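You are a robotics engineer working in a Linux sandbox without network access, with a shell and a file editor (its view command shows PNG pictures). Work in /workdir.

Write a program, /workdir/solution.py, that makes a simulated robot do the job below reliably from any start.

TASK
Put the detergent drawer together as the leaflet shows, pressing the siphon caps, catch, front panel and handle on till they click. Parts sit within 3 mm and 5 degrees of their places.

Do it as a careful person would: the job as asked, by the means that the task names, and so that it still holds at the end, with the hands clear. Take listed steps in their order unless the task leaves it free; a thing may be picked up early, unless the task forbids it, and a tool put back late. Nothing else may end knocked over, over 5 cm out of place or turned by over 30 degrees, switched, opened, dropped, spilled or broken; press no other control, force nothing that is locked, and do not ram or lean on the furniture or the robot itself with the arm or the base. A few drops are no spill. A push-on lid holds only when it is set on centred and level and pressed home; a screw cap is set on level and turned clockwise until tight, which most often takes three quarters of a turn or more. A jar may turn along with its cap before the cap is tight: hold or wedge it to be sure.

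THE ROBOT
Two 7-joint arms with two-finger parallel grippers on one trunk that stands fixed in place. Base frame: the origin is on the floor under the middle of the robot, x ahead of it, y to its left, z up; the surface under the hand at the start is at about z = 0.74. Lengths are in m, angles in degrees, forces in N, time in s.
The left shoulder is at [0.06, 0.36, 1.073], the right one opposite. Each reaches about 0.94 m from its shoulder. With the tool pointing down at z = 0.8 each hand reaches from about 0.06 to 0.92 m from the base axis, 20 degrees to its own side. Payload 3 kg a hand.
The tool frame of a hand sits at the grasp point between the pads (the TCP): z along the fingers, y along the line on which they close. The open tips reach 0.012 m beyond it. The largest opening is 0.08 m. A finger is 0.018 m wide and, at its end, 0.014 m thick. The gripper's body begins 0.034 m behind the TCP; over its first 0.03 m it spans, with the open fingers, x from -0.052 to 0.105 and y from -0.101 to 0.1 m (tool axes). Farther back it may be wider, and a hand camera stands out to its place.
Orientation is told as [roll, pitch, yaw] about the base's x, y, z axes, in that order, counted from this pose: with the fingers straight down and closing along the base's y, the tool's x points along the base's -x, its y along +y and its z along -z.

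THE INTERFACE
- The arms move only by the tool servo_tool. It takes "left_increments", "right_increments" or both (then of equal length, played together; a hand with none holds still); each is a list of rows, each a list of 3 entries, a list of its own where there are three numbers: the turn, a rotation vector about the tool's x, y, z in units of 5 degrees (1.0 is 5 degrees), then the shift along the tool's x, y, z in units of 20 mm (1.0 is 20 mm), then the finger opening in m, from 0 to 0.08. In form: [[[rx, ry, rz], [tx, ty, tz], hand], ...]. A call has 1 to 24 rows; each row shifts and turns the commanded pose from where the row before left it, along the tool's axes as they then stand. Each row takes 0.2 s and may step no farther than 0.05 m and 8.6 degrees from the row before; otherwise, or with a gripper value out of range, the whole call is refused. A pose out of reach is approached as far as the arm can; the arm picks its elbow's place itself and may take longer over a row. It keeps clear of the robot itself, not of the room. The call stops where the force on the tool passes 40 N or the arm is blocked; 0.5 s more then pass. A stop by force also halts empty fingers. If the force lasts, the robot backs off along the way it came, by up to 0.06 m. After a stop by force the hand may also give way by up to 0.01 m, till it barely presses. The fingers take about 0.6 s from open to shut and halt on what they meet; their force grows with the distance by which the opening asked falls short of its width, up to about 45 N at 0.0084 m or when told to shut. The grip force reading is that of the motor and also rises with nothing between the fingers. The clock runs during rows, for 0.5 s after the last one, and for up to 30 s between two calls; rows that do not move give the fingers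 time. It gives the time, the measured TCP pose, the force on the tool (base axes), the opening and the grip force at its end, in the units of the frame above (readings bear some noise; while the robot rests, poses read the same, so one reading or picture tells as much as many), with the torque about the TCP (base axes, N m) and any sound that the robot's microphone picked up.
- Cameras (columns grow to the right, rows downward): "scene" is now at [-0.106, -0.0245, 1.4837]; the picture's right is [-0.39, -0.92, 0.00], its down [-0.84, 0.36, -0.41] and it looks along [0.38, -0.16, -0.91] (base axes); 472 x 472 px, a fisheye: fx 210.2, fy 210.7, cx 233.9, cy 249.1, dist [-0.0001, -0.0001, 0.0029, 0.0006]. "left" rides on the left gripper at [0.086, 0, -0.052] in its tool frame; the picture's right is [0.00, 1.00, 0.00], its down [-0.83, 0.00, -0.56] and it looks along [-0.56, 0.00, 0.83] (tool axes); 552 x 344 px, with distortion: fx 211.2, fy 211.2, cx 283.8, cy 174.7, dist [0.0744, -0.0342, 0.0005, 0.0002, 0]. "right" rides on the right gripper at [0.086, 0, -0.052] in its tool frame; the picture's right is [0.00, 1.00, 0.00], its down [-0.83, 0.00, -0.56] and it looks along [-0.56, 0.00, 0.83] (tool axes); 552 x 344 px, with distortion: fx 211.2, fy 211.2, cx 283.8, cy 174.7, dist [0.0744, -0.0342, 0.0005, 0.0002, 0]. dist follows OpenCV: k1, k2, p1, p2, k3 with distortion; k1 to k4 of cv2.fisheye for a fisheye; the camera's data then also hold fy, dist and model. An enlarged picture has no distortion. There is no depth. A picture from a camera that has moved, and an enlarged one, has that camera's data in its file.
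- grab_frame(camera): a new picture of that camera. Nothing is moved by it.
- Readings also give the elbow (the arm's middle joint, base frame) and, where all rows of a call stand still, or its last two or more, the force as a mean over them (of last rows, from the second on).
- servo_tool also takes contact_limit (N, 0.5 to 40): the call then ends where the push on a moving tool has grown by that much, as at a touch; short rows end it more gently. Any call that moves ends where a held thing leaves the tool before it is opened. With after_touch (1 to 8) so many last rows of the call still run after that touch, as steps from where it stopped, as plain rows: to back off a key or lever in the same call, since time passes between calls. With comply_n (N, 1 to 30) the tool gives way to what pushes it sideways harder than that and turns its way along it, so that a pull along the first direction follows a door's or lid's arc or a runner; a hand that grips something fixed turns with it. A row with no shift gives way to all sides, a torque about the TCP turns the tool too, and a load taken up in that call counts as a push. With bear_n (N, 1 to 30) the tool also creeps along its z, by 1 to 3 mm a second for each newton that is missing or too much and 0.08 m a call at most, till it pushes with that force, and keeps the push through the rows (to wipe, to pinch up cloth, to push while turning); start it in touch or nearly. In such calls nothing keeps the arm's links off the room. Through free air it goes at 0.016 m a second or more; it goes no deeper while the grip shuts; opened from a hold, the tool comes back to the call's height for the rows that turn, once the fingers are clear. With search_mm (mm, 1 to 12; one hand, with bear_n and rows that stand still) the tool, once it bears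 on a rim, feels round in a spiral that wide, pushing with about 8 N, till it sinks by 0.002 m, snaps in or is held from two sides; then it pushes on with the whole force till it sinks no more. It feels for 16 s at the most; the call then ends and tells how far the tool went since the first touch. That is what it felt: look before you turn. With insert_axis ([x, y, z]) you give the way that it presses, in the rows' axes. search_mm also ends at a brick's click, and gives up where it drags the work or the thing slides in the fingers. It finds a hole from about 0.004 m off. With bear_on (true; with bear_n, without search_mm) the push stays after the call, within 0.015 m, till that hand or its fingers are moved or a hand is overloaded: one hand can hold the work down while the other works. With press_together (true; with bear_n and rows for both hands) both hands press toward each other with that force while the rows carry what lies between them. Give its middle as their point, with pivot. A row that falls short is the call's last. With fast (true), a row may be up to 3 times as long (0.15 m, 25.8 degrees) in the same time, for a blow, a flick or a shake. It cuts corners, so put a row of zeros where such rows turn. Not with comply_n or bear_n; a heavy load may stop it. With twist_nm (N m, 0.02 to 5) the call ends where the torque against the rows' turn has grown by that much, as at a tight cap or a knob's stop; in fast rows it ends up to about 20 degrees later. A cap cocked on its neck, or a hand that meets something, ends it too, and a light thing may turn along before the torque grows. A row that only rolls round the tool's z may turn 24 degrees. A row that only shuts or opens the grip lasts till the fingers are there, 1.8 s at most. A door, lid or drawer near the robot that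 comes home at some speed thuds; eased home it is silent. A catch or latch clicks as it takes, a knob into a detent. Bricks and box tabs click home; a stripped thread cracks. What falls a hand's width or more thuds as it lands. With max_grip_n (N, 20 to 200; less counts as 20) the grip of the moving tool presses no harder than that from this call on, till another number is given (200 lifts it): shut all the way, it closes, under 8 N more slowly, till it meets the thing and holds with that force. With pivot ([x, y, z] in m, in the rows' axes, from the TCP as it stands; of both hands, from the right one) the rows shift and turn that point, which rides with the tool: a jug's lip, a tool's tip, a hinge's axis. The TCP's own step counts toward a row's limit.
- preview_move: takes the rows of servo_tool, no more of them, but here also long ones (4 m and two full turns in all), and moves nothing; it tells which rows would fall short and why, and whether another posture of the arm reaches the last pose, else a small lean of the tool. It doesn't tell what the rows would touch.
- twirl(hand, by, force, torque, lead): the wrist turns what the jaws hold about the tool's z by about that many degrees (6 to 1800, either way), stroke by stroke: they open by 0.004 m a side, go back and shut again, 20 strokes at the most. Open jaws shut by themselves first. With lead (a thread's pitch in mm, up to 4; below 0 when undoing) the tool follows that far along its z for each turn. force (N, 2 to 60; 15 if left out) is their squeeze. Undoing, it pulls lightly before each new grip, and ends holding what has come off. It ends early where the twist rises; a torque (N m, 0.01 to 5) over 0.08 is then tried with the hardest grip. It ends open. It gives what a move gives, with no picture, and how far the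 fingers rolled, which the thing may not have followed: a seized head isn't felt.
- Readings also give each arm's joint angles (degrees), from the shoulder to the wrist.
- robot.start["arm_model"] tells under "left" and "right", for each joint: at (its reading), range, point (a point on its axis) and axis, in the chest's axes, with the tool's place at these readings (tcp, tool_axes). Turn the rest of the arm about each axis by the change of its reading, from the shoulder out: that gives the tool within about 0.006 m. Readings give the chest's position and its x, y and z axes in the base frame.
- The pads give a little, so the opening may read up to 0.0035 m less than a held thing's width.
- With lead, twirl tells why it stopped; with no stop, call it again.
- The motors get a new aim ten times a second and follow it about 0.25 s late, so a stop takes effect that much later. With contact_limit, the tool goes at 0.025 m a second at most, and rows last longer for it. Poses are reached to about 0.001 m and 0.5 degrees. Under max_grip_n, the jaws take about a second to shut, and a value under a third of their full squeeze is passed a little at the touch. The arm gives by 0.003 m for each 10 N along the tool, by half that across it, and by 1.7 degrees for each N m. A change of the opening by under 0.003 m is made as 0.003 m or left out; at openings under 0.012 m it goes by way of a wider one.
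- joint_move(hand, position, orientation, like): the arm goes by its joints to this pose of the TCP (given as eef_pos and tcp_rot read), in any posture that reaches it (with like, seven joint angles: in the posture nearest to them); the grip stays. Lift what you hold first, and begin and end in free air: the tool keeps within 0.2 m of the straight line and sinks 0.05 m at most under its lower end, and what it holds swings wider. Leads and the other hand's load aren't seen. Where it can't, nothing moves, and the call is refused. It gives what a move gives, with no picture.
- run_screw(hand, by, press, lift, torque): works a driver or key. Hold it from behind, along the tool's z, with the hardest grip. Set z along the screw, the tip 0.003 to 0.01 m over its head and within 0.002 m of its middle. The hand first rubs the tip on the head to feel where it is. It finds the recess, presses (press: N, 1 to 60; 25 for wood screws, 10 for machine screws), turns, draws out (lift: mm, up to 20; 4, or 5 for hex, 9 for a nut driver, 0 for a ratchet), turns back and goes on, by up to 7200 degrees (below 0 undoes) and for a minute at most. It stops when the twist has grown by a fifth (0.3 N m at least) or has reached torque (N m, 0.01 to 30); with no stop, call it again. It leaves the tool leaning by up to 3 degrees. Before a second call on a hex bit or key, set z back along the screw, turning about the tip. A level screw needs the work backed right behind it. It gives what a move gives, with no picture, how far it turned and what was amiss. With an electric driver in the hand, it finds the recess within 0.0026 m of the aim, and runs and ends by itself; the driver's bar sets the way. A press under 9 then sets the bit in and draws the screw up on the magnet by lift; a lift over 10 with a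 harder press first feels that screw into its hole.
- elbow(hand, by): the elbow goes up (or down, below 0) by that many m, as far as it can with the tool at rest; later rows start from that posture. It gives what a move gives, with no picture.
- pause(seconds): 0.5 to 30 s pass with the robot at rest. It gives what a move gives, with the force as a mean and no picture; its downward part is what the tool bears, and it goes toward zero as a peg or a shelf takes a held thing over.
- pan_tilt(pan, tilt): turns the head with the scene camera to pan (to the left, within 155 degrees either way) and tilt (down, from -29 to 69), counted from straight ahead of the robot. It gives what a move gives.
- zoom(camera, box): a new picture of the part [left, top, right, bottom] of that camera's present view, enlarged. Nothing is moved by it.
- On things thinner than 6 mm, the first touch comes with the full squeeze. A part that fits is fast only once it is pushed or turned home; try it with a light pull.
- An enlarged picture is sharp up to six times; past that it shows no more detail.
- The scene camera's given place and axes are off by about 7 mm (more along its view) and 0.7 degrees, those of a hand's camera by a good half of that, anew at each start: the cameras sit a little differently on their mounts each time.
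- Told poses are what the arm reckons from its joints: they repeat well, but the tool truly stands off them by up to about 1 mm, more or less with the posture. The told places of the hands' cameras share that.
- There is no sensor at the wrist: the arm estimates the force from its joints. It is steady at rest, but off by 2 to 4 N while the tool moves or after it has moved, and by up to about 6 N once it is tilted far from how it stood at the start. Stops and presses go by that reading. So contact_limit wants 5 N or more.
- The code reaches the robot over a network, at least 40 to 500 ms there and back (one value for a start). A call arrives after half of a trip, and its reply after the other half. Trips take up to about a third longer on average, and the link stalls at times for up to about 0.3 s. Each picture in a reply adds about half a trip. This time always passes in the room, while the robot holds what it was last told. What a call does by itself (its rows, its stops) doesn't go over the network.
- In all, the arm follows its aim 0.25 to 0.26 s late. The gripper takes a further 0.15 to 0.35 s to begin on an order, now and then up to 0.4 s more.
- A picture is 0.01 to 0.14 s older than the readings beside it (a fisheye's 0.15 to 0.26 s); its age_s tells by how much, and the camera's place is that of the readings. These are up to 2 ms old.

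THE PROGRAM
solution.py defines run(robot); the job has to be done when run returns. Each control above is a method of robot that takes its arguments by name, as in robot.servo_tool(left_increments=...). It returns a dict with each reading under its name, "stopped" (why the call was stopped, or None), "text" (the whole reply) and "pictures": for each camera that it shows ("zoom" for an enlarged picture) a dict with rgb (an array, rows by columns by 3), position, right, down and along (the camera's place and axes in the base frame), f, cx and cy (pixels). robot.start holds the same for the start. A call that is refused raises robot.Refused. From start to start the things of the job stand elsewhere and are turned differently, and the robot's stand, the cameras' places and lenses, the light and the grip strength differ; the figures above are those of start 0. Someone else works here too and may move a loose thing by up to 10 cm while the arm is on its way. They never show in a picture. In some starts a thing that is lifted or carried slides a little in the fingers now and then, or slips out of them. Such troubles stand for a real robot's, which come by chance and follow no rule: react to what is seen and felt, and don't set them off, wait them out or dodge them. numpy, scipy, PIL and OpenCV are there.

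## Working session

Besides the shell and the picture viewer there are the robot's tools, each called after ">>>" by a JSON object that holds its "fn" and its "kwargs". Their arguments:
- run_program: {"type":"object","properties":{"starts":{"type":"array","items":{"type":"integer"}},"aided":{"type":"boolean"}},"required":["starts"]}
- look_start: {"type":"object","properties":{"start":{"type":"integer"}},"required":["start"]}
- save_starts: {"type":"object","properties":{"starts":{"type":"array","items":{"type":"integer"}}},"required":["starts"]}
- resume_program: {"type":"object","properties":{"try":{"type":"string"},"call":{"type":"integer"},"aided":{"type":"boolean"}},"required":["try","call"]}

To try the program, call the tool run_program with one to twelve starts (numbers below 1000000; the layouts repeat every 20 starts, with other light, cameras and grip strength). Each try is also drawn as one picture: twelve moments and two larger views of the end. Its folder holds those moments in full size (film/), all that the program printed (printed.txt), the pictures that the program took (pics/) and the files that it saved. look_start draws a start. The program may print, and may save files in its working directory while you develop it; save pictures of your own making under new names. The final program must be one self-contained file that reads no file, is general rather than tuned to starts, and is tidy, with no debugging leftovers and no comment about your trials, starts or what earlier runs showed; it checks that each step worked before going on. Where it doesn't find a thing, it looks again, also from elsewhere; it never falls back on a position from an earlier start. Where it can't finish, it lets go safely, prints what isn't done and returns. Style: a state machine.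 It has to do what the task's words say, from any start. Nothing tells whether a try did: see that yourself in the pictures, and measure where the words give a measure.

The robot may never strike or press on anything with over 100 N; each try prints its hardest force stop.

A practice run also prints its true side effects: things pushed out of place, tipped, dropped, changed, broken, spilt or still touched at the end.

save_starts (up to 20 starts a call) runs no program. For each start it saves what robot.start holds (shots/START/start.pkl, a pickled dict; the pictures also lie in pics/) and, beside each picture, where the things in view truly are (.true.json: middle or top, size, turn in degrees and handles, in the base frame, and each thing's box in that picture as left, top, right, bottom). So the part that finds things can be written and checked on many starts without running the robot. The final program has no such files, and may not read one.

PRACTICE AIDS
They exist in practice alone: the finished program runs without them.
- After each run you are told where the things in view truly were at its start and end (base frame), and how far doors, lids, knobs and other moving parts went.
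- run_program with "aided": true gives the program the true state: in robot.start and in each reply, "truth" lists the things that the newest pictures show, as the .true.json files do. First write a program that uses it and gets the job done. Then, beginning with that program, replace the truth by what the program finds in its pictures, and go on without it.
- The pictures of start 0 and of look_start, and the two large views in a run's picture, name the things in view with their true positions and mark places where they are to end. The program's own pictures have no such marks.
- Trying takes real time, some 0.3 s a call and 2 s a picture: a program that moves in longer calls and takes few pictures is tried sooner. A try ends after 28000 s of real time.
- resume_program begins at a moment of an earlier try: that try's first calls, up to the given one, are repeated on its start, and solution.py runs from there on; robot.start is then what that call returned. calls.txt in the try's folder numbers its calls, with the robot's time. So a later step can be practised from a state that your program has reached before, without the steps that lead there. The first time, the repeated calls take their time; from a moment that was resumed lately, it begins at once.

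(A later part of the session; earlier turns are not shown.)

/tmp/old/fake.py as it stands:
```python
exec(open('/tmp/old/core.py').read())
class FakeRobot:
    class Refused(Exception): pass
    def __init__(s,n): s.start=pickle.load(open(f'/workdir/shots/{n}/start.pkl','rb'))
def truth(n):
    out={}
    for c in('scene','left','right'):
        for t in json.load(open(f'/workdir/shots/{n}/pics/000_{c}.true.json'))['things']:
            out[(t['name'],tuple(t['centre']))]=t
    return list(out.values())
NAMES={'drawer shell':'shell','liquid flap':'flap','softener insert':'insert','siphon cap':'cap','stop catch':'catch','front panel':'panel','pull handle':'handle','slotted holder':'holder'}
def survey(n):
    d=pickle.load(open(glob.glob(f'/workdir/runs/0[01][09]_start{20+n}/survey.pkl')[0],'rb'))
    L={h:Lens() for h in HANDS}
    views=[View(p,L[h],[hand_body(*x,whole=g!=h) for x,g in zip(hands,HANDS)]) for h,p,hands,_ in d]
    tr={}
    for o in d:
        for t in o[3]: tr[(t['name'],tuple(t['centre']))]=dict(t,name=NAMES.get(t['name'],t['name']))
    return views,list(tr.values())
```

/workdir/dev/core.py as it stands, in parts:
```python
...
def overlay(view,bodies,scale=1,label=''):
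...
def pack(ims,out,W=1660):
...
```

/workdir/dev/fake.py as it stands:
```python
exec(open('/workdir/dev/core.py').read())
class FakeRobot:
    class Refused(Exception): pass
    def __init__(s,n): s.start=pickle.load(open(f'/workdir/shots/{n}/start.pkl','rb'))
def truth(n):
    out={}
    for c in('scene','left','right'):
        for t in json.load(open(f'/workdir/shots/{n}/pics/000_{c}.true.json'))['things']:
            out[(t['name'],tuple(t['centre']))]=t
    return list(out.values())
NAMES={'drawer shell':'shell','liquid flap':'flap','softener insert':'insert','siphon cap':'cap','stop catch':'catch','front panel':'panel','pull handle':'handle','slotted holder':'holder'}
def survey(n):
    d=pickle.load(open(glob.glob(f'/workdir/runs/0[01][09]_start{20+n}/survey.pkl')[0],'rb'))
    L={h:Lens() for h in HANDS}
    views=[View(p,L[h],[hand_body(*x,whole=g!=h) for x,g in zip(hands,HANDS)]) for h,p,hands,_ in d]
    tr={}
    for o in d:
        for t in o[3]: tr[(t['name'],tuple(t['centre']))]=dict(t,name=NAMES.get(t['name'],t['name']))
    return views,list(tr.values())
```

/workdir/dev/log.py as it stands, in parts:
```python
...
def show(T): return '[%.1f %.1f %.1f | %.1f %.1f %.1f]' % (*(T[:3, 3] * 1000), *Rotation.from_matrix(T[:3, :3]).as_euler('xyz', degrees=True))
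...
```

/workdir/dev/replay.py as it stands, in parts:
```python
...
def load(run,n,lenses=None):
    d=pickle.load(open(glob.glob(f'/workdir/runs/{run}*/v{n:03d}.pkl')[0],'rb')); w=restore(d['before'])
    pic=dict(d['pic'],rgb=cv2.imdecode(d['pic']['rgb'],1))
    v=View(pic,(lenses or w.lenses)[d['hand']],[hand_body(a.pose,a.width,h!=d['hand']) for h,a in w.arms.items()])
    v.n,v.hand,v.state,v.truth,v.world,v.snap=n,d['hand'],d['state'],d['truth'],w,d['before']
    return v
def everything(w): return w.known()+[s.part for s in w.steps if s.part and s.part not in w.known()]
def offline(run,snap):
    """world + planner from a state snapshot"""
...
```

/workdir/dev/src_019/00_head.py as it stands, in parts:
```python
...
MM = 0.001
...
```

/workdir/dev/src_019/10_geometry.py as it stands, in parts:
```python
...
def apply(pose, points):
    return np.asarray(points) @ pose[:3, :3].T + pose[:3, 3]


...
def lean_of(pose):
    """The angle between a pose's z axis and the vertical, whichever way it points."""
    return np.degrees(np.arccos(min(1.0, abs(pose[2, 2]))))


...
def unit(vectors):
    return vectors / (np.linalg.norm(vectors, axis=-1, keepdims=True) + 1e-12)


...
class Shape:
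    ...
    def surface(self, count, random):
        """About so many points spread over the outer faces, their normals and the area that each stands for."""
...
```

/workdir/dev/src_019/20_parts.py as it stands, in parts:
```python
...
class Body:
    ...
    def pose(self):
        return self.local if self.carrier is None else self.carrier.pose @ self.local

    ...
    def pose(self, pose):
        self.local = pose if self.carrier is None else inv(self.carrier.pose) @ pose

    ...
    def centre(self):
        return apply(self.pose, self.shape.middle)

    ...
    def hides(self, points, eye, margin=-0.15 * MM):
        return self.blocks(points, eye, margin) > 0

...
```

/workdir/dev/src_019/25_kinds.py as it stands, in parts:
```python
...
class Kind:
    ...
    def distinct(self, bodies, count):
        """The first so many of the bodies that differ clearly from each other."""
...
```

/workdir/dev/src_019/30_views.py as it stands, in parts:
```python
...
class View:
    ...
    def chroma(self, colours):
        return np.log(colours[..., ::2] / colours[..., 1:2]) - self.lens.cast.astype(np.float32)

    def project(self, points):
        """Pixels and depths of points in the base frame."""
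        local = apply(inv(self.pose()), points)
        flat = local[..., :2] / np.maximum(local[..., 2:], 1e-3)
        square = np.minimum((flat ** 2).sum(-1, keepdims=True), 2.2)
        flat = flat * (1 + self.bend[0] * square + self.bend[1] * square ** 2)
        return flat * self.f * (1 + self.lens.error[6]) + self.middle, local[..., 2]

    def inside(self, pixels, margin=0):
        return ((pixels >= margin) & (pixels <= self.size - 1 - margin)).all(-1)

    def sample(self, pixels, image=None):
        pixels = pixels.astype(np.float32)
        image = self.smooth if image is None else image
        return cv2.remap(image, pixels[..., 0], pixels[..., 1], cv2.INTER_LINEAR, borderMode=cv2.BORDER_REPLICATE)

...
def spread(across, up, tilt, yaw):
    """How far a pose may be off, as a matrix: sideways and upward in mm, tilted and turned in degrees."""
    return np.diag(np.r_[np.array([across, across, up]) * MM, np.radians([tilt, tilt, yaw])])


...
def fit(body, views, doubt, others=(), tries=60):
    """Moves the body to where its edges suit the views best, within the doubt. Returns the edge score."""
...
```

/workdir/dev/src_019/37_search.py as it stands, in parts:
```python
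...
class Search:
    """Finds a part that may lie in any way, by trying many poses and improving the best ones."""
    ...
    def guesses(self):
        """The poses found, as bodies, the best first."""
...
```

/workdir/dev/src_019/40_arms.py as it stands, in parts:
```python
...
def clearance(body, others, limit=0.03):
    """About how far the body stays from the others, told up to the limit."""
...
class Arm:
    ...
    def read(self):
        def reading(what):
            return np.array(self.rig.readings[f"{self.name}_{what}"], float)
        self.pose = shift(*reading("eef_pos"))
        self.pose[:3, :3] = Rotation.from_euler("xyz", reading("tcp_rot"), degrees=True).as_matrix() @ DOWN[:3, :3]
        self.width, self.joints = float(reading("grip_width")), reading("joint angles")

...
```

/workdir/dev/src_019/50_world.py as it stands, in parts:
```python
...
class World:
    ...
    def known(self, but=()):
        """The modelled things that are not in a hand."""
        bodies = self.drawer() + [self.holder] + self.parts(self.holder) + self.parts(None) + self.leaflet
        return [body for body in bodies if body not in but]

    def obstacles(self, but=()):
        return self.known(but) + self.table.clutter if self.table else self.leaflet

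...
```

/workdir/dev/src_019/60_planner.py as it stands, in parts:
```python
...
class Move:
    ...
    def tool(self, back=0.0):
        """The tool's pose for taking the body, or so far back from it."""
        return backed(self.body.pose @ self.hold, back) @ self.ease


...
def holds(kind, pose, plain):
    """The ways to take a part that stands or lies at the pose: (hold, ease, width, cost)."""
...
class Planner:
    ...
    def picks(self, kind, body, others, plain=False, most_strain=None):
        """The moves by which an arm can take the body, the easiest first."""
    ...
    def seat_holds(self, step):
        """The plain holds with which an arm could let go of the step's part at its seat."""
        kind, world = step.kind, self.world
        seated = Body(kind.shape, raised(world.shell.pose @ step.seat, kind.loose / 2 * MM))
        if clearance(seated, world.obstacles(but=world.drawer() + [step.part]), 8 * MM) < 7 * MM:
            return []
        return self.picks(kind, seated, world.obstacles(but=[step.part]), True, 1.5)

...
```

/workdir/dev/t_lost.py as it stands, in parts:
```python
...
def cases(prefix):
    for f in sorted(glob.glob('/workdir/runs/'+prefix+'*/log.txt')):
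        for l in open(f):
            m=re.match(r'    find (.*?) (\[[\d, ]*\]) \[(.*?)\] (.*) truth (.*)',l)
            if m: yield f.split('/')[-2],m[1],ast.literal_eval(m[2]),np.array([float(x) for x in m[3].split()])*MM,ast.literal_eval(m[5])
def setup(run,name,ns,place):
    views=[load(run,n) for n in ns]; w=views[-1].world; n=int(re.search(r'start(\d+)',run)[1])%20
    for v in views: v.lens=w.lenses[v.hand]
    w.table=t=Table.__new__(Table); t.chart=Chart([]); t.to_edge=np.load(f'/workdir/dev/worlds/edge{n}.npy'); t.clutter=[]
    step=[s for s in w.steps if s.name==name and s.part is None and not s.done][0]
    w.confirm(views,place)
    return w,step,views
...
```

```bash
cd /workdir
grep -h "^    find\|^    ! [aln]\|^    move" runs/019_start8*/log.txt | grep -A2 "find" | grep -v "^--" | grep -v "^    !" | cut -c1-230 | sed 's/array//; s/\[[0-9, ]*\] \[[0-9. -]*\] //' | head -90
```

```text
    find flap ('[573.1 52.5 741.4 | 90.0 0.0 101.9]', ([603.,  59., 741.]), 'tilt 90') truth [([0.605, 0.058, 0.741], -78.0, 90)]
    move right None [603.1 -93.3 740.4 | 0.0 -0.1 -85.9] pick [557.6 -0.7 788.7 | -179.9 0.0 -175.9] w3 cost 0.0 early 0
    find flap ('[579.5 -435.6 741.6 | 90.0 -0.0 1.9]', ([ 580., -467.,  742.]), 'tilt 90') truth [([0.58, -0.467, 0.741], -178.0, 90)]
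    move right flap seat pick [581.4 -495.6 754.9 | 180.0 -45.0 91.9] w41 cost 22.6 early 26
    find cap ('[525.1 -210.9 740.1 | 0.0 -0.0 -5.4]', ([ 525., -211.,  757.]), 'tilt 0') truth [([0.676, -0.134, 0.764], -58.0, 0), ([0.525, -0.211, 0.756], -60.0, 0)]
    move right cap seat pick [525.1 -210.9 771.1 | -180.0 0.0 -95.4] w21 cost 0.2 early 0
    find insert ('[732.9 -226.9 740.8 | 0.0 -0.0 103.3]', ([ 733., -227.,  771.]), 'tilt 0') truth [([0.733, -0.227, 0.77], -77.0, 0)]
    move right insert seat pick [732.9 -226.9 798.8 | -180.0 0.0 13.3] w4 cost 0.0 early 0
    find handle ('[772.3 -414.8 740.2 | 49.1 -0.5 5.0]', ([ 773., -425.,  749.]), 'tilt 49') truth [([0.773, -0.425, 0.748], 5.0, 49)]
    find long divider ('[578.1 220.7 751.5 | 0.0 -0.1 -105.9]', ([578., 221., 782.]), 'tilt 0') truth [([0.578, 0.22, 0.781], -16.0, 0)]
    move left long divider seat pick [578.1 220.7 811.5 | 180.0 0.1 74.1] w3 cost 0.1 early 0
    find cap ('[501.5 -211.6 748.0 | 85.0 0.0 139.5]', ([ 512., -199.,  749.]), 'tilt 85') truth [([0.542, -0.309, 0.756], -77.0, 0), ([0.512, -0.199, 0.749], -43.0, 84)]
    move right cap [593.6 -510.0 748.0 | 85.0 0.0 90.0] pick [512.3 -199.6 758.6 | -175.0 7.5 -39.8] w33 cost 1.2 early 0
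    find catch ('[460.8 -245.4 748.0 | 90.0 -0.0 26.4]', ([ 468., -259.,  748.]), 'tilt 90') truth [([0.469, -0.259, 0.748], -153.0, 90)]
    move right catch [580.7 -211.2 740.7 | 5.0 0.0 -150.0] pick [471.4 -266.7 757.4 | -180.0 30.0 -63.6] w28 cost 7.4 early 0
    find panel ('[598.5 138.7 754.6 | 58.5 -0.0 -109.8]', ([570., 149., 777.]), 'tilt 59') truth [([0.571, 0.148, 0.776], -110.0, 59)]
    move right panel seat pick [558.6 208.3 793.2 | -139.5 -0.1 -109.8] w7 cost 5.8 early 0
    find short divider ('[623.8 50.5 828.0 | 179.8 -16.2 82.1]', ([625.,  59., 798.]), 'tilt 164') truth [([0.625, 0.06, 0.796], 83.0, 71)]
    move left None [578.0 51.6 740.1 | 0.0 -0.1 157.1] pick [686.5 -77.1 788.5 | 180.0 0.1 -7.9] w3 cost 0.0 early 0
    find short divider False truth [([0.532, 0.072, 0.796], 157.0, 68)]
    find short divider False truth [([0.532, 0.072, 0.796], 157.0, 68)]
    find short divider False truth [([0.532, 0.072, 0.796], 157.0, 68)]
    find cap ('[459.6 -69.9 748.1 | 85.0 0.0 -0.2]', ([460., -86., 750.]), 'tilt 85') truth [([0.46, -0.087, 0.749], 157.0, 85), ([0.422, -0.192, 0.756], -94.0, 0)]
    move left cap [460.0 -90.0 740.0 | 0.0 0.0 -150.0] pick [459.5 -99.8 757.3 | -180.0 -47.5 89.8] w21 cost 6.0 early 0
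    find insert ('[472.8 192.1 740.8 | -0.0 -0.0 140.2]', ([473., 192., 771.]), 'tilt 0') truth [([0.472, 0.193, 0.77], 140.0, 0)]
    move left insert seat pick [472.8 192.1 798.8 | 180.0 0.0 -129.8] w4 cost 0.2 early 0
    find panel ('[698.3 261.0 751.3 | 0.2 -0.1 -128.7]', ([701., 259., 789.]), 'tilt 0') truth [([0.701, 0.259, 0.788], -129.0, 0)]
    move left panel seat pick [698.2 261.1 801.3 | -179.8 -0.1 -128.7] w7 cost 0.1 early 14
    find long divider ('[617.9 69.8 759.0 | -105.6 -0.6 -167.0]', ([624.,  41., 751.]), 'tilt 106') truth [([0.624, 0.04, 0.75], -74.0, 106)]
    find short divider ('[585.6 110.8 750.9 | -0.2 0.5 -66.5]', ([586., 111., 782.]), 'tilt 1') truth [([0.585, 0.11, 0.781], -67.0, 0)]
    move right short divider seat pick [586.0 110.5 810.8 | 179.8 0.5 -66.5] w3 cost 0.5 early 0
    find cap ('[497.1 -506.0 773.0 | 180.0 0.0 -6.0]', ([ 497., -506.,  757.]), 'tilt 180') truth [([0.575, -0.205, 0.749], 160.0, 85), ([0.496, -0.505, 0.756], 160.0, 180)]
    move right cap [580.0 -493.6 753.3 | 95.8 29.9 2.9] pick [495.8 -507.8 763.8 | -180.0 37.5 -126.0] w16 cost 9.0 early 0
    find insert ('[694.4 -259.6 740.7 | -0.0 0.1 161.0]', ([ 694., -260.,  771.]), 'tilt 0') truth [([0.694, -0.259, 0.77], -19.0, 0)]
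    move right insert seat pick [694.4 -259.6 798.7 | -179.9 0.0 -109.0] w4 cost 0.0 early 0
    find catch False truth [([0.697, -0.135, 0.759], -74.0, 0)]
    find catch False truth [([0.697, -0.135, 0.759], -74.0, 0)]
    find catch False truth [([0.697, -0.135, 0.759], -74.0, 0)]
    find cap ('[674.0 -214.6 740.1 | 0.0 -0.0 5.3]', ([ 674., -215.,  757.]), 'tilt 0') truth [([0.572, -0.148, 0.764], 126.0, 0), ([0.675, -0.214, 0.756], -88.0, 0)]
    move right cap seat pick [674.0 -214.6 771.1 | -180.0 0.0 -84.7] w21 cost 0.0 early 0
    find catch ('[645.8 -241.0 740.0 | 0.0 0.0 160.6]', ([ 646., -241.,  756.]), 'tilt 0') truth [([0.646, -0.241, 0.755], -19.0, 0)]
    move right catch seat pick [645.8 -241.0 763.5 | -180.0 0.0 160.6] w16 cost 0.0 early 0
    find panel ('[751.8 160.8 750.5 | 0.1 0.1 -116.6]', ([755., 159., 788.]), 'tilt 0') truth [([0.754, 0.16, 0.788], -117.0, 0)]
    move left panel seat pick [751.8 160.8 800.5 | -179.9 0.1 -116.6] w7 cost 0.0 early 14
    find handle ('[636.8 -13.1 793.5 | 161.1 -36.2 119.0]', ([637.,  -4., 783.]), 'tilt 140') truth [([0.638, -0.004, 0.782], 119.0, 140)]
    find long divider ('[528.3 -160.5 771.1 | 0.8 10.0 148.0]', ([ 524., -157.,  802.]), 'tilt 10') truth [([0.524, -0.157, 0.801], -122.0, 10)]
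    move right long divider seat pick [520.0 -154.2 830.2 | 179.2 -10.0 -32.0] w3 cost 0.2 early 0
    find long divider ('[524.4 -158.3 744.2 | 0.0 -0.0 -32.5]', ([ 524., -158.,  775.]), 'tilt 0') truth [([0.524, -0.158, 0.775], 57.0, 0)]
    move left flap seat pick [516.4 220.6 809.8 | -179.4 0.2 71.0] w3 cost 0.7 early 0
    find flap ('[549.5 -120.0 744.3 | 0.1 -0.0 -122.5]', ([ 549., -120.,  775.]), 'tilt 0') truth [([0.55, -0.119, 0.775], -122.0, 0)]
    move right short divider seat pick [479.4 111.3 809.8 | 179.5 0.1 -108.7] w3 cost 0.5 early 0
    find insert ('[510.0 -262.4 770.0 | -63.6 0.1 138.3]', ([ 492., -282.,  783.]), 'tilt 64') truth [([0.492, -0.282, 0.782], 138.0, 63)]
    move right insert [670.0 -360.0 740.0 | 0.0 0.0 0.0] pick [496.7 -277.3 816.2 | -179.9 18.6 -131.7] w62 cost 5.0 early 0
    find panel ('[455.9 -14.0 746.6 | -0.8 3.5 -122.3]', ([458., -18., 784.]), 'tilt 4') truth [([0.458, -0.018, 0.784], -122.0, 4)]
    move right panel seat pick [490.4 38.7 820.0 | 176.5 -0.8 147.7] w56 cost 1.1 early 0
    find handle ('[447.7 -278.2 768.2 | -180.0 -0.0 -70.5]', ([ 448., -278.,  754.]), 'tilt 180') truth [([0.447, -0.278, 0.754], -71.0, 180)]
    find flap ('[598.1 258.6 750.9 | -0.3 0.4 -84.7]', ([598., 258., 782.]), 'tilt 1') truth [([0.597, 0.258, 0.781], -85.0, 1)]
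    move left flap seat pick [598.5 258.2 810.9 | -179.7 -0.4 95.3] w3 cost 0.5 early 0
    find short divider False truth [([0.609, -0.089, 0.775], 7.0, 90)]
    find short divider False truth [([0.609, -0.089, 0.775], 7.0, 90)]
    find short divider False truth [([0.609, -0.089, 0.775], 7.0, 90)]
    find insert ('[672.1 -297.2 769.8 | -63.5 0.1 -156.8]', ([ 683., -322.,  783.]), 'tilt 64') truth [([0.683, -0.321, 0.782], -157.0, 63)]
    move right cap [580.0 -330.0 740.0 | 0.0 0.0 180.0] pick [526.1 -289.6 757.5 | -180.0 32.5 -110.0] w21 cost 6.1 early 0
    find cap ('[549.5 -195.1 743.8 | 0.5 2.6 -52.5]', ([ 550., -196.,  760.]), 'tilt 3') truth [([0.678, -0.185, 0.764], -37.0, 0), ([0.55, -0.196, 0.76], 27.0, 0)]
    move right None [691.5 -74.8 740.0 | -0.0 0.0 175.3] pick [583.1 -53.7 788.5 | -180.0 -0.0 -4.7] w3 cost 0.0 early 0
    find cap False truth [([0.64, -0.141, 0.764], -127.0, 0), ([0.629, -0.014, 0.76], -62.0, 0)]
    find cap ('[628.8 -14.0 744.1 | 0.3 0.7 -14.2]', ([629., -14., 761.]), 'tilt 1') truth [([0.64, -0.141, 0.764], -127.0, 0), ([0.629, -0.014, 0.76], -62.0, 0)]
    find short divider ('[589.5 -103.5 790.8 | -176.2 0.2 97.9]', ([ 587., -104.,  760.]), 'tilt 176') truth [([0.701, 0.001, 0.747], 8.0, 93)]
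    move right short divider [610.0 -434.5 794.4 | -150.0 0.0 -180.0] pick [586.9 -86.6 787.3 | 176.2 -0.2 -82.1] w3 cost 6.0 early 0
    find short divider ('[631.2 -444.7 787.3 | 90.1 1.4 179.5]', ([ 631., -414.,  787.]), 'tilt 90') truth [([0.521, -0.319, 0.747], 90.0, 93)]
    move right short divider [610.0 -419.0 756.8 | 90.0 30.0 0.0] pick [632.3 -413.7 790.7 | 179.9 13.6 -0.5] w62 cost 1.8 early 0
    find short divider ('[662.2 -385.8 788.2 | 95.1 -1.4 -91.0]', ([ 631., -385.,  785.]), 'tilt 95') truth [([0.535, -0.289, 0.745], 90.0, 90)]
    move right short divider [610.0 -423.2 772.3 | 120.0 0.0 0.0] pick [637.0 -385.3 789.4 | -178.6 -9.9 178.8] w62 cost 1.7 early 0
    find short divider ('[666.0 -259.0 781.8 | -102.8 -23.3 90.6]', ([ 636., -257.,  775.]), 'tilt 102') truth [([0.534, -0.26, 0.745], 89.0, 90)]
    move right short divider [579.0 -450.0 756.8 | -90.0 -30.0 -90.0] pick [635.1 -256.2 778.9 | -168.2 -6.0 -95.8] w62 cost 1.7 early 0
    find short divider False truth [([0.534, -0.26, 0.745], 89.0, 90)]
    find short divider ('[451.1 -238.7 776.8 | 156.4 -87.3 -68.7]', ([ 450., -270.,  775.]), 'tilt 92') truth [([0.534, -0.26, 0.745], 89.0, 90)]
    find cap False truth [([0.487, -0.037, 0.749], -85.0, 85), ([0.534, -0.051, 0.749], -62.0, 85)]
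    move right cap [610.0 -90.0 740.0 | 0.0 0.0 -150.0] pick [544.3 -45.5 757.3 | 180.0 -47.5 -155.0] w21 cost 5.4 early 0
    find insert False truth [([0.801, -0.091, 0.771], -1.0, 90)]
    move right insert [610.0 -570.0 770.0 | 0.0 88.5 90.0] pick [789.2 -90.4 802.4 | 180.0 -1.5 0.0] w64 cost 0.6 early 0
    find handle ('[685.3 -303.6 740.1 | 0.0 -0.0 87.7]', ([ 685., -304.,  754.]), 'tilt 0') truth [([0.686, -0.304, 0.754], 88.0, 0)]
```

```bash
cd /workdir && python3 - <<'E'
import sys; sys.argv=['x']
exec(open('/workdir/dev/t_lost.py').read().split("if __name__")[0])
for i,c in enumerate(cases('019')): print(i,c[0][-2:],c[1],c[2],end=' | ')
E
```

```text
0 80 flap [19, 20, 21, 22] | 1 80 flap [26, 27, 28, 29] | 2 80 cap [59, 60, 61, 62] | 3 80 insert [69, 70, 71, 72] | 4 80 handle [88, 89, 90, 91] | 5 81 long divider [10, 11, 12, 13] | 6 81 cap [30, 31, 32, 33] | 7 81 catch [53, 54, 55, 56] | 8 81 panel [65, 66, 67, 68] | 9 82 short divider [20, 21, 22, 23] | 10 82 short divider [27, 28, 29, 30] | 11 82 short divider [43, 44, 45, 46] | 12 82 short divider [59, 60, 61, 62] | 13 82 cap [112, 113, 114, 115] | 14 82 insert [127, 128, 129, 130] | 15 82 panel [156, 157, 158, 159] | 16 83 long divider [10, 11, 12, 13] | 17 83 short divider [40, 41, 42, 43] | 18 83 cap [50, 51, 52, 53] | 19 83 insert [70, 71, 72, 73] | 20 83 catch [82, 83, 84, 85] | 21 83 catch [98, 99, 100, 101] | 22 83 catch [114, 115, 116, 117] | 23 84 cap [31, 32, 33, 34] | 24 84 catch [46, 47, 48, 49] | 25 84 panel [56, 57, 58, 59] | 26 84 handle [65, 66, 67, 68] | 27 85 long divider [14, 15, 16, 17] | 28 85 long divider [21, 22, 23, 24] | 29 85 flap [35, 36, 37, 38] | 30 85 insert [58, 59, 60, 61] | 31 85 panel [80, 81, 82, 83] | 32 85 handle [90, 91, 92, 93] | 33 86 flap [15, 16, 17, 18] | 34 86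 short divider [25, 26, 27, 28] | 35 86 short divider [41, 42, 43, 44] | 36 86 short divider [57, 58, 59, 60] | 37 86 insert [110, 111, 112, 113] | 38 86 cap [121, 122, 123, 124] | 39 86 cap [128, 129, 130, 131] | 40 86 cap [144, 145, 146, 147] | 41 87 short divider [20, 21, 22, 23] | 42 87 short divider [27, 28, 29, 30] | 43 87 short divider [33, 34, 35, 36] | 44 87 short divider [39, 40, 41, 42] | 45 87 short divider [60, 61, 62, 63] | 46 87 short divider [76, 77, 78, 79] | 47 87 cap [121, 122, 123, 124] | 48 87 insert [137, 138, 139, 140] | 49 87 handle [188, 189, 190, 191] | 
```

```bash
cd /workdir && timeout 550 python3 dev/t_lost.py 019 9 10 20 34 39 41 -v | cut -c1-150
```

```text
         95 0.33 clr -1.2 [624.8 58.6 766.2 | 0.11 -3.77 81.88] [625.  57. 797.]
        157 0.37 clr -0.2 [623.8 50.5 828.0 | 179.81 -16.17 82.13] [625.  59. 798.]
        156 0.37 clr -0.2 [623.8 50.5 828.0 | -179.80 16.10 -97.87] [625.  59. 798.]
        143 0.35 clr -1.3 [625.6 64.7 768.1 | -0.15 8.83 -98.19] [625.  60. 799.]
9 019_start82 short divider askew off [ 0. -1.  2.] tilt 164 yaw 82 ([0.625, 0.06, 0.796], 83.0, 71) 4s
10 019_start82 short divider NOT FOUND [([0.532, 0.072, 0.796], 157.0, 68)] [0.63 0.06 0.76]
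20 019_start83 catch NOT FOUND [([0.697, -0.135, 0.759], -74.0, 0)] [ 0.72 -0.08  0.76]
34 019_start86 short divider NOT FOUND [([0.609, -0.089, 0.775], 7.0, 90)] [ 0.61 -0.09  0.76]
39 019_start86 cap NOT FOUND [([0.64, -0.141, 0.764], -127.0, 0), ([0.629, -0.014, 0.76], -62.0, 0)] [ 0.55 -0.2   0.76]
41 019_start87 short divider NOT FOUND [([0.701, 0.001, 0.747], 8.0, 93)] [0.69 0.03 0.76]
```

View /tmp/o.png

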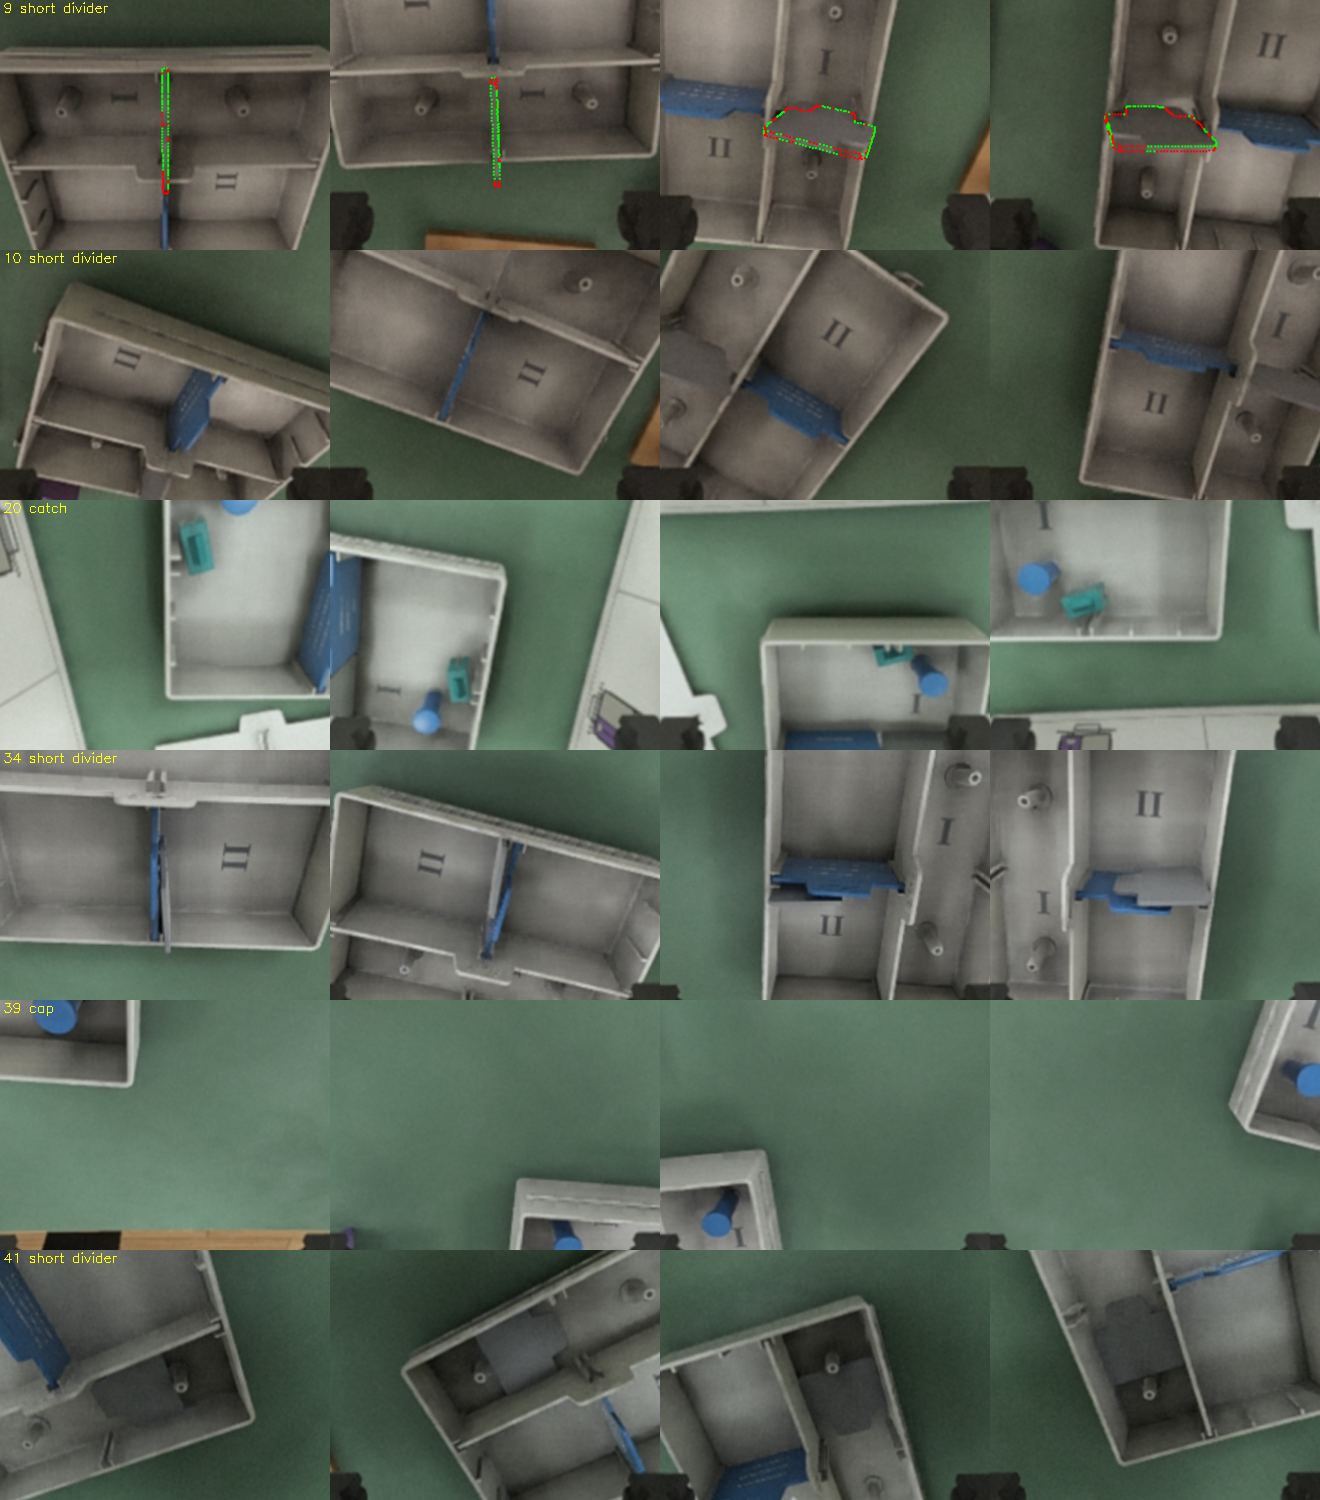

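```bash
cd /workdir && cat > /tmp/c.py <<'E'
import sys; sys.argv=['x']
exec(open('/workdir/dev/t_lost.py').read().split("if __name__")[0])
C=list(cases('019'))
def stats(v,body,others):
    pts,nr,_=body.shape.surface(600,np.random.default_rng(0)); P=apply(body.pose,pts); N=nr@body.pose[:3,:3].T; eye=v.pose()[:3,3]
    ok=((unit(eye-P)*N).sum(1)>0.4)&~body.hides(P+N*3e-4,eye)
    for o in others+v.hidden_by:
        if o is not body: ok&=~o.hides(P,eye,2*MM)
    px,d=v.project(P[ok]); px=px[v.inside(px,2)]
    if len(px)<8: return None
    c=v.sample(px[None])[0]; ch=v.chroma(c); return np.r_[np.median(ch,0),np.std(ch,0)*0+ (np.percentile(ch,75,0)-np.percentile(ch,25,0))/1.35,np.median(c.mean(1))].round(3)
for run in range(80,88):
    for n in (5,7,9):
        v=load('019_start%d'%run,n); w=load('019_start%d'%run,10).world; v.lens=w.lenses[v.hand]; K=everything(w)
        r={nm:stats(v,b,K) for nm,b in (('shell',w.shell),('short',w.steps[2].part),('panel',w.steps[7].part),('handle',w.steps[8].part)) if b}
        print(run,n,' '.join('%s %s'%(k,x) for k,x in r.items() if x is not None))
w,step,views=setup(*C[20][:4]); k=step.kind
for b in k.distinct(Search(k.shape,views,w.known(),C[20][3]).guesses(),8):
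    p=b.pose; s=fit(b,views,spread(3,3,4,4),w.known(),20); print(show(p),show(b.pose),round(s,2),round(clearance(b,w.known())*1e3,1))
print([ (s.name,s.part and s.part.centre().round(3)) for s in w.steps])
E
python3 /tmp/c.py | cut -c1-220
```

```text
80 5 shell [ -0.    -0.03   0.01   0.02 129.62]
80 7 shell [  0.01  -0.03   0.     0.01 123.06] panel [  0.03  -0.05   0.03   0.03 128.4 ]
80 9 shell [ -0.04  -0.09   0.01   0.02 104.52] short [  0.09  -0.1    0.16   0.11 131.39] panel [ -0.    -0.01   0.03   0.03 163.07]
81 5 shell [ -0.    -0.02   0.     0.02 155.73] handle [ -0.03   0.01   0.02   0.02 127.43]
81 7 shell [  0.    -0.03   0.     0.02 141.07] short [ -0.01  -0.05   0.12   0.06 127.23] panel [  0.06  -0.08   0.1    0.12 145.26]
81 9 shell [ -0.    -0.06   0.01   0.02 115.74] short [  0.02  -0.04   0.12   0.11 126.97] panel [  0.02  -0.04   0.02   0.01 170.12]
82 5 shell [  0.    -0.03   0.01   0.01 105.49] handle [ -0.06   0.     0.05   0.04 103.7 ]
82 7 shell [ -0.    -0.03   0.01   0.01 153.19] short [  0.07  -0.1    0.12   0.11 112.74] panel [  0.01  -0.08   0.03   0.03 115.43]
82 9 short [-0.   -0.01  0.02  0.06 88.78] panel [  0.01  -0.04   0.02   0.02 122.29]
83 5 shell [ -0.01  -0.02   0.     0.02 150.11] handle [ -0.05   0.01   0.03   0.03 138.5 ]
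83 7 shell [ -0.01  -0.03   0.     0.01 160.54] short [ -0.    -0.02   0.02   0.01 122.97] panel [  0.02  -0.05   0.03   0.02 161.77] handle [ -0.07   0.01   0.03   0.01 125.8 ]
83 9 shell [ -0.01  -0.07   0.01   0.06 101.28] short [ -0.    -0.03   0.04   0.05 119.13] panel [ -0.    -0.04   0.03   0.02 147.43]
84 5 shell [ -0.    -0.03   0.01   0.01 156.17] panel [  0.02  -0.04   0.01   0.   162.49] handle [-0.09 -0.02  0.02  0.02 77.22]
84 7 shell [  0.    -0.04   0.     0.01 160.81] short [  0.16  -0.22   0.07   0.1  129.52] panel [  0.04  -0.06   0.03   0.01 161.48] handle [-0.08 -0.02  0.01  0.01 98.21]
84 9 shell [ -0.01  -0.06   0.01   0.04 135.6 ] short [  0.01  -0.03   0.06   0.03 117.47] panel [ -0.    -0.04   0.01   0.02 165.45]
85 5 shell [ -0.    -0.03   0.01   0.02 113.35]
85 7 shell [  0.    -0.04   0.01   0.01 119.66] short [ 0.06 -0.09  0.03  0.02 84.8 ] panel [ -0.    -0.02   0.01   0.05 176.51]
85 9 shell [-0.02 -0.11  0.01  0.03 82.01] short [ 0.02 -0.04  0.05  0.05 99.05] panel [  0.02  -0.04   0.03   0.02 142.18]
86 5 shell [ -0.    -0.02   0.01   0.02 139.14] handle [-0.07 -0.01  0.03  0.03 67.23]
86 7 shell [  0.    -0.03   0.01   0.01 147.01] short [  0.    -0.02   0.02   0.01 116.98] panel [  0.03  -0.04   0.04   0.02 162.85] handle [-0.06  0.01  0.02  0.03 89.33]
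86 9 shell [-0.02 -0.09  0.02  0.05 81.09] short [ -0.    -0.04   0.05   0.04 109.03] panel [ -0.    -0.04   0.01   0.02 142.35]
87 5 shell [  0.    -0.02   0.     0.01 130.65] handle [-0.05  0.01  0.03  0.02 76.4 ]
87 7 shell [  0.    -0.03   0.     0.02 158.54] short [  0.12  -0.16   0.07   0.09 116.2 ]
87 9 shell [-0.04 -0.1   0.01  0.02 80.2 ] short [ 0.   -0.03  0.05  0.03 83.3 ] panel [  0.01  -0.03   0.02   0.01 120.29]
[706.5 -145.2 770.5 | -117.70 -4.72 21.52] [708.6 -147.5 768.5 | -110.94 -8.61 19.71] 0.22 -4.9
[690.2 -138.2 766.7 | 114.79 -2.50 113.67] [689.4 -138.5 764.7 | 107.54 0.77 106.77] 0.22 -4.6
[707.5 -146.2 763.7 | -115.35 -6.71 26.71] [708.9 -147.6 766.8 | -112.58 -7.65 22.51] 0.21 -4.5
[706.9 -147.6 761.1 | -78.84 -1.80 14.46] [708.2 -146.1 763.0 | -82.04 -7.04 14.56] 0.23 -3.0
[686.9 -134.7 763.8 | 98.43 6.03 83.30] [689.7 -137.7 763.8 | 100.04 3.31 100.73] 0.23 -4.7
[701.9 -148.5 752.0 | -53.27 -1.60 -5.66] [704.9 -147.3 754.0 | -55.63 -2.93 -0.16] 0.16 -4.9
[692.7 -141.7 767.0 | -98.24 -1.70 -60.29] [690.1 -138.4 763.0 | -96.07 -1.73 -72.65] 0.23 -4.7
[('long divider', array([0.62, 0.04, 0.75])), ('flap', array([ 0.61, -0.09,  0.78])), ('short divider', array([ 0.61, -0.16,  0.78])), ('cap', array([ 0.68, -0.16,  0.76])), ('cap', array([ 0.55, -0.16,  0.76])), ('inser
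```

```bash
cd /workdir && cat > /tmp/c.py <<'E'
import sys; sys.argv=['x']
exec(open('/workdir/dev/replay.py').read())
ims=[]
for run,snap,idx,vn in (('019_start80','s393_search',8,(88,90)),('019_start83','s044_search',0,(10,12)),('019_start84','s311_search',8,(65,67)),('019_start85','s409_search',8,(90,92))):
    w,P=offline(run,snap); s=w.steps[idx]; oth=w.obstacles(but=[s.part])
    ways=list(holds(s.kind,s.part.pose,False)); pk=P.picks(s.kind,s.part,oth)
    print(run,s.name,show(s.part.pose),'ways',len(ways),'picks',len(pk),[(p.arm.name[0],round(p.width*1e3),round(lean_of(p.tool()))) for p in pk[:8]],'seat',len(P.seat_holds(s)),'clr %.1f'%(clearance(s.part,oth)*1e3),'clutter',len(w.table.clutter))
    for n in vn:
        v=load(run,n); px,d=v.project(s.part.centre()[None]); ims.append(cv2.getRectSubPix(overlay(v,[s.part],1.5),(330,250),tuple(map(float,px[0]*1.5))))
pack(ims,'/tmp/o.png',1330)
E
python3 /tmp/c.py | cut -c1-260
```

```text
019_start80 handle [772.3 -414.8 740.2 | 49.13 -0.46 5.03] ways 0 picks 0 [] seat 24 clr 30.0 clutter 0
019_start83 long divider [617.9 69.8 759.0 | -105.58 -0.61 -166.99] ways 224 picks 0 [] seat 32 clr 0.7 clutter 0
019_start84 handle [636.8 -13.1 793.5 | 161.12 -36.19 119.02] ways 222 picks 0 [] seat 40 clr 0.3 clutter 0
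019_start85 handle [447.7 -278.2 768.2 | -180.00 -0.00 -70.49] ways 70 picks 1 [('r', 29, 37)] seat 30 clr 30.0 clutter 1
```

View /tmp/o.png

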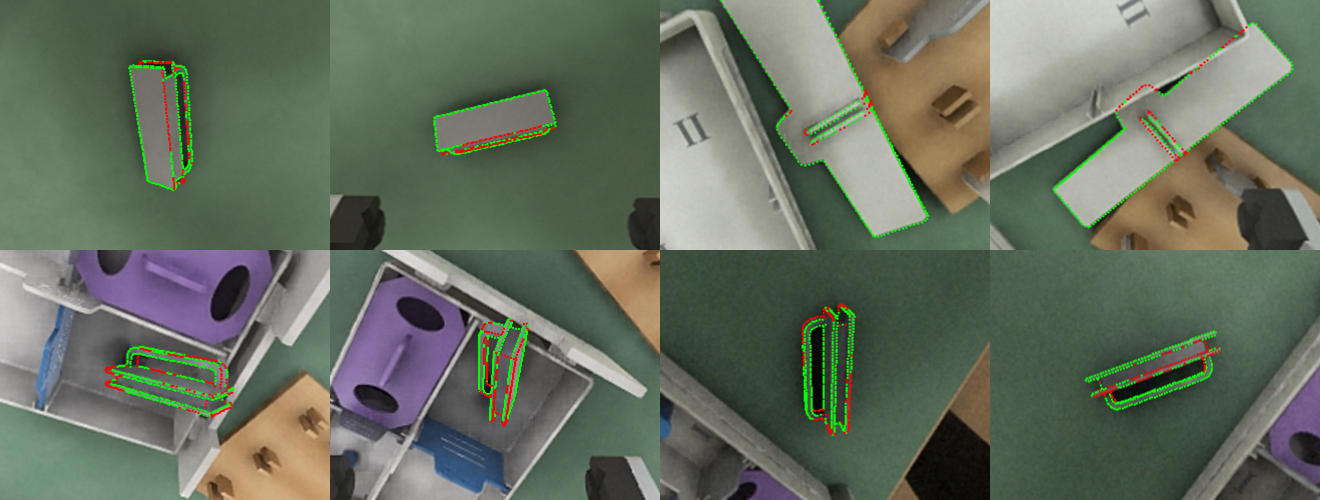

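```bash
cd /workdir && cat dev/ed.py dev/resume.py && grep -n "width" src/60_planner.py src/70_job.py | cut -c1-170
```

```text
def sub(p,*pairs):
    p='/workdir/'+p; s=open(p).read()
    for a,b in zip(pairs[::2],pairs[1::2]):
        assert a in s,(p,a)
        s=s.replace(a,b)
    open(p,'w').write(s)
def between(p,a,b,new):
    p='/workdir/'+p; s=open(p).read(); i=s.index(a); j=s.index(b,i+1) if b else len(s)
    open(p,'w').write(s[:i]+new+s[j:])


# ======== practice only: goes on from a snapshot of an earlier try (dev/resume_at.txt: "RUN SNAPSHOT [STATE]")
import glob
def restore_job(robot, run, snap):
    folder = glob.glob('/workdir/runs/' + run + '*')[0]; d = pickle.load(open(glob.glob(folder + '/' + snap + '*.pkl')[0], 'rb'))
    first = pickle.load(open('/workdir/shots/%d/start.pkl' % (int(re.search(r'start(\d+)', folder)[1]) % 20), 'rb'))
    class R:
        Refused = robot.Refused; start = {**first, **robot.start}
        def __getattr__(s, k): return getattr(robot, k)
    job = _J[0] = Job(R()); w = job.world; job.calibrated = True; _C[0] = d['call']; job.jams = d['jams']; job.clicks = -d['clicks']
    w.shell.pose, w.holder.pose, w.leaflet = d['shell'], d['holder'], [Body(SHAPES['leaflet'], p) for p in d['leaflet']]
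    w.table = t = Table.__new__(Table); t.chart = Chart([])
    files = glob.glob(folder + '/table.pkl')
    t.to_edge = pickle.load(open(files[0], 'rb')) if files else np.load('/workdir/dev/worlds/edge%d.npy' % (int(re.search(r'start(\d+)', folder)[1]) % 20))
    t.clutter = [Body(Shape([p / MM], step=8.0), pose) for p, pose in d['clutter']]
    arms = dict(zip(HANDS, job.rig.arms)); car = {None: None, 'shell': w.shell, 'holder': w.holder, **arms}
    for a, l, s in zip(job.rig.arms, d['lens'], d['arms']): a.lens.error, a.lens.cast = l; a.aim, a.opening = s[:2]
    for s, p, done, askew, places in zip(w.steps, d['parts'], d['done'], d['askew'], d['places']):
        s.put(p and Body(s.kind.shape, p[1], car[p[0]]), askew); s.done = done
        s.places = [Body(s.kind.shape, shift(*(c - s.kind.shape.middle))) for c in places]
        if p and p[0] in arms: arms[p[0]].load = s.part
    if m := d['move']:
        m = tuple(m) + (np.eye(4), 0.0)[len(m) - 6:]
        job.move = Move(arms[m[0]], w.steps[m[1]].part if m[1] >= 0 else w.shell, m[2], m[6], m[3], 0, m[4], m[5], m[7])
    return job, d.get('next')
def run(robot):
    words = open('/workdir/dev/resume_at.txt').read().split(); t0 = time.time()
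    job, state = restore_job(robot, *words[:2]); state = words[2] if len(words) > 2 else state
    try:
        if state == 'test': exec(open('/workdir/dev/resume_test.py').read(), globals(), dict(job=job))
        else: job.run(getattr(job, state))
    except Exception: log(traceback.format_exc()); print(traceback.format_exc()[-600:])
    log('END t%.0f calls %d views %d cpu %.0f real %.0f' % (job.rig.readings['t'], _C[0], _N[0], time.process_time(), time.time() - t0))
src/60_planner.py:19:    width: float
src/60_planner.py:45:def has_room(tool, width, others, margin=2.5 * MM, sink=MM):
src/60_planner.py:46:    """Whether the hand, opened for that width, fits there. Only the fingertips may touch the table."""
src/60_planner.py:47:    hand = hand_body(tool, width + SLACK)
src/60_planner.py:54:    """Every way for the pads to meet the part at its first so many grips, each with its width and the grip's number."""
src/60_planner.py:56:    for number, (point, axis, width) in enumerate(kind.grips[:count]):
src/60_planner.py:59:            ways.setdefault((pads.round(5) + 0.0).tobytes(), (pads, width * MM, number))
src/60_planner.py:64:    """The ways to take a part that stands or lies at the pose: (hold, ease, width, cost)."""
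src/60_planner.py:66:    for local, width, number in pad_poses(kind, 1 if plain else None):
src/60_planner.py:77:                lowest = apply(tool, hand_shape(round((width + SLACK) / MM), False).corners)[:, 2].min()
src/60_planner.py:82:                        yield inv(pose) @ raised(tool, by) @ inv(ease), ease, width, cost
src/60_planner.py:123:            if has_room(tool, move.width, others, MM) and strains_with_hover(move.arm, [tool])[0] < 6:
src/60_planner.py:143:                if has_room(tool, pick.width, others):
src/60_planner.py:163:                 if has_room(resting(kind.shape, way[2], 0, 0, 0) @ way[1].hold, way[1].width, []))
src/60_planner.py:185:            if fresh and has_room(move.goal @ move.hold, move.width, others):
src/60_planner.py:279:                             and has_room(goals[i] @ p.hold, p.width, others)), None)
src/70_job.py:80:        arm.grip(self.move.width + SLACK)
src/70_job.py:226:        return self.grasp if unmoved and has_room(move.tool(), move.width, world.obstacles(), MM) else self.plan
src/70_job.py:230:        arm.opening = move.width + SLACK
src/70_job.py:234:            if max(SHUT, move.width - 7 * MM) < arm.width < move.width + 4 * MM:
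src/70_job.py:276:        if not has_room(move.goal @ inv(part.local), move.width, self.world.obstacles(), 0.0, 3 * MM):
```

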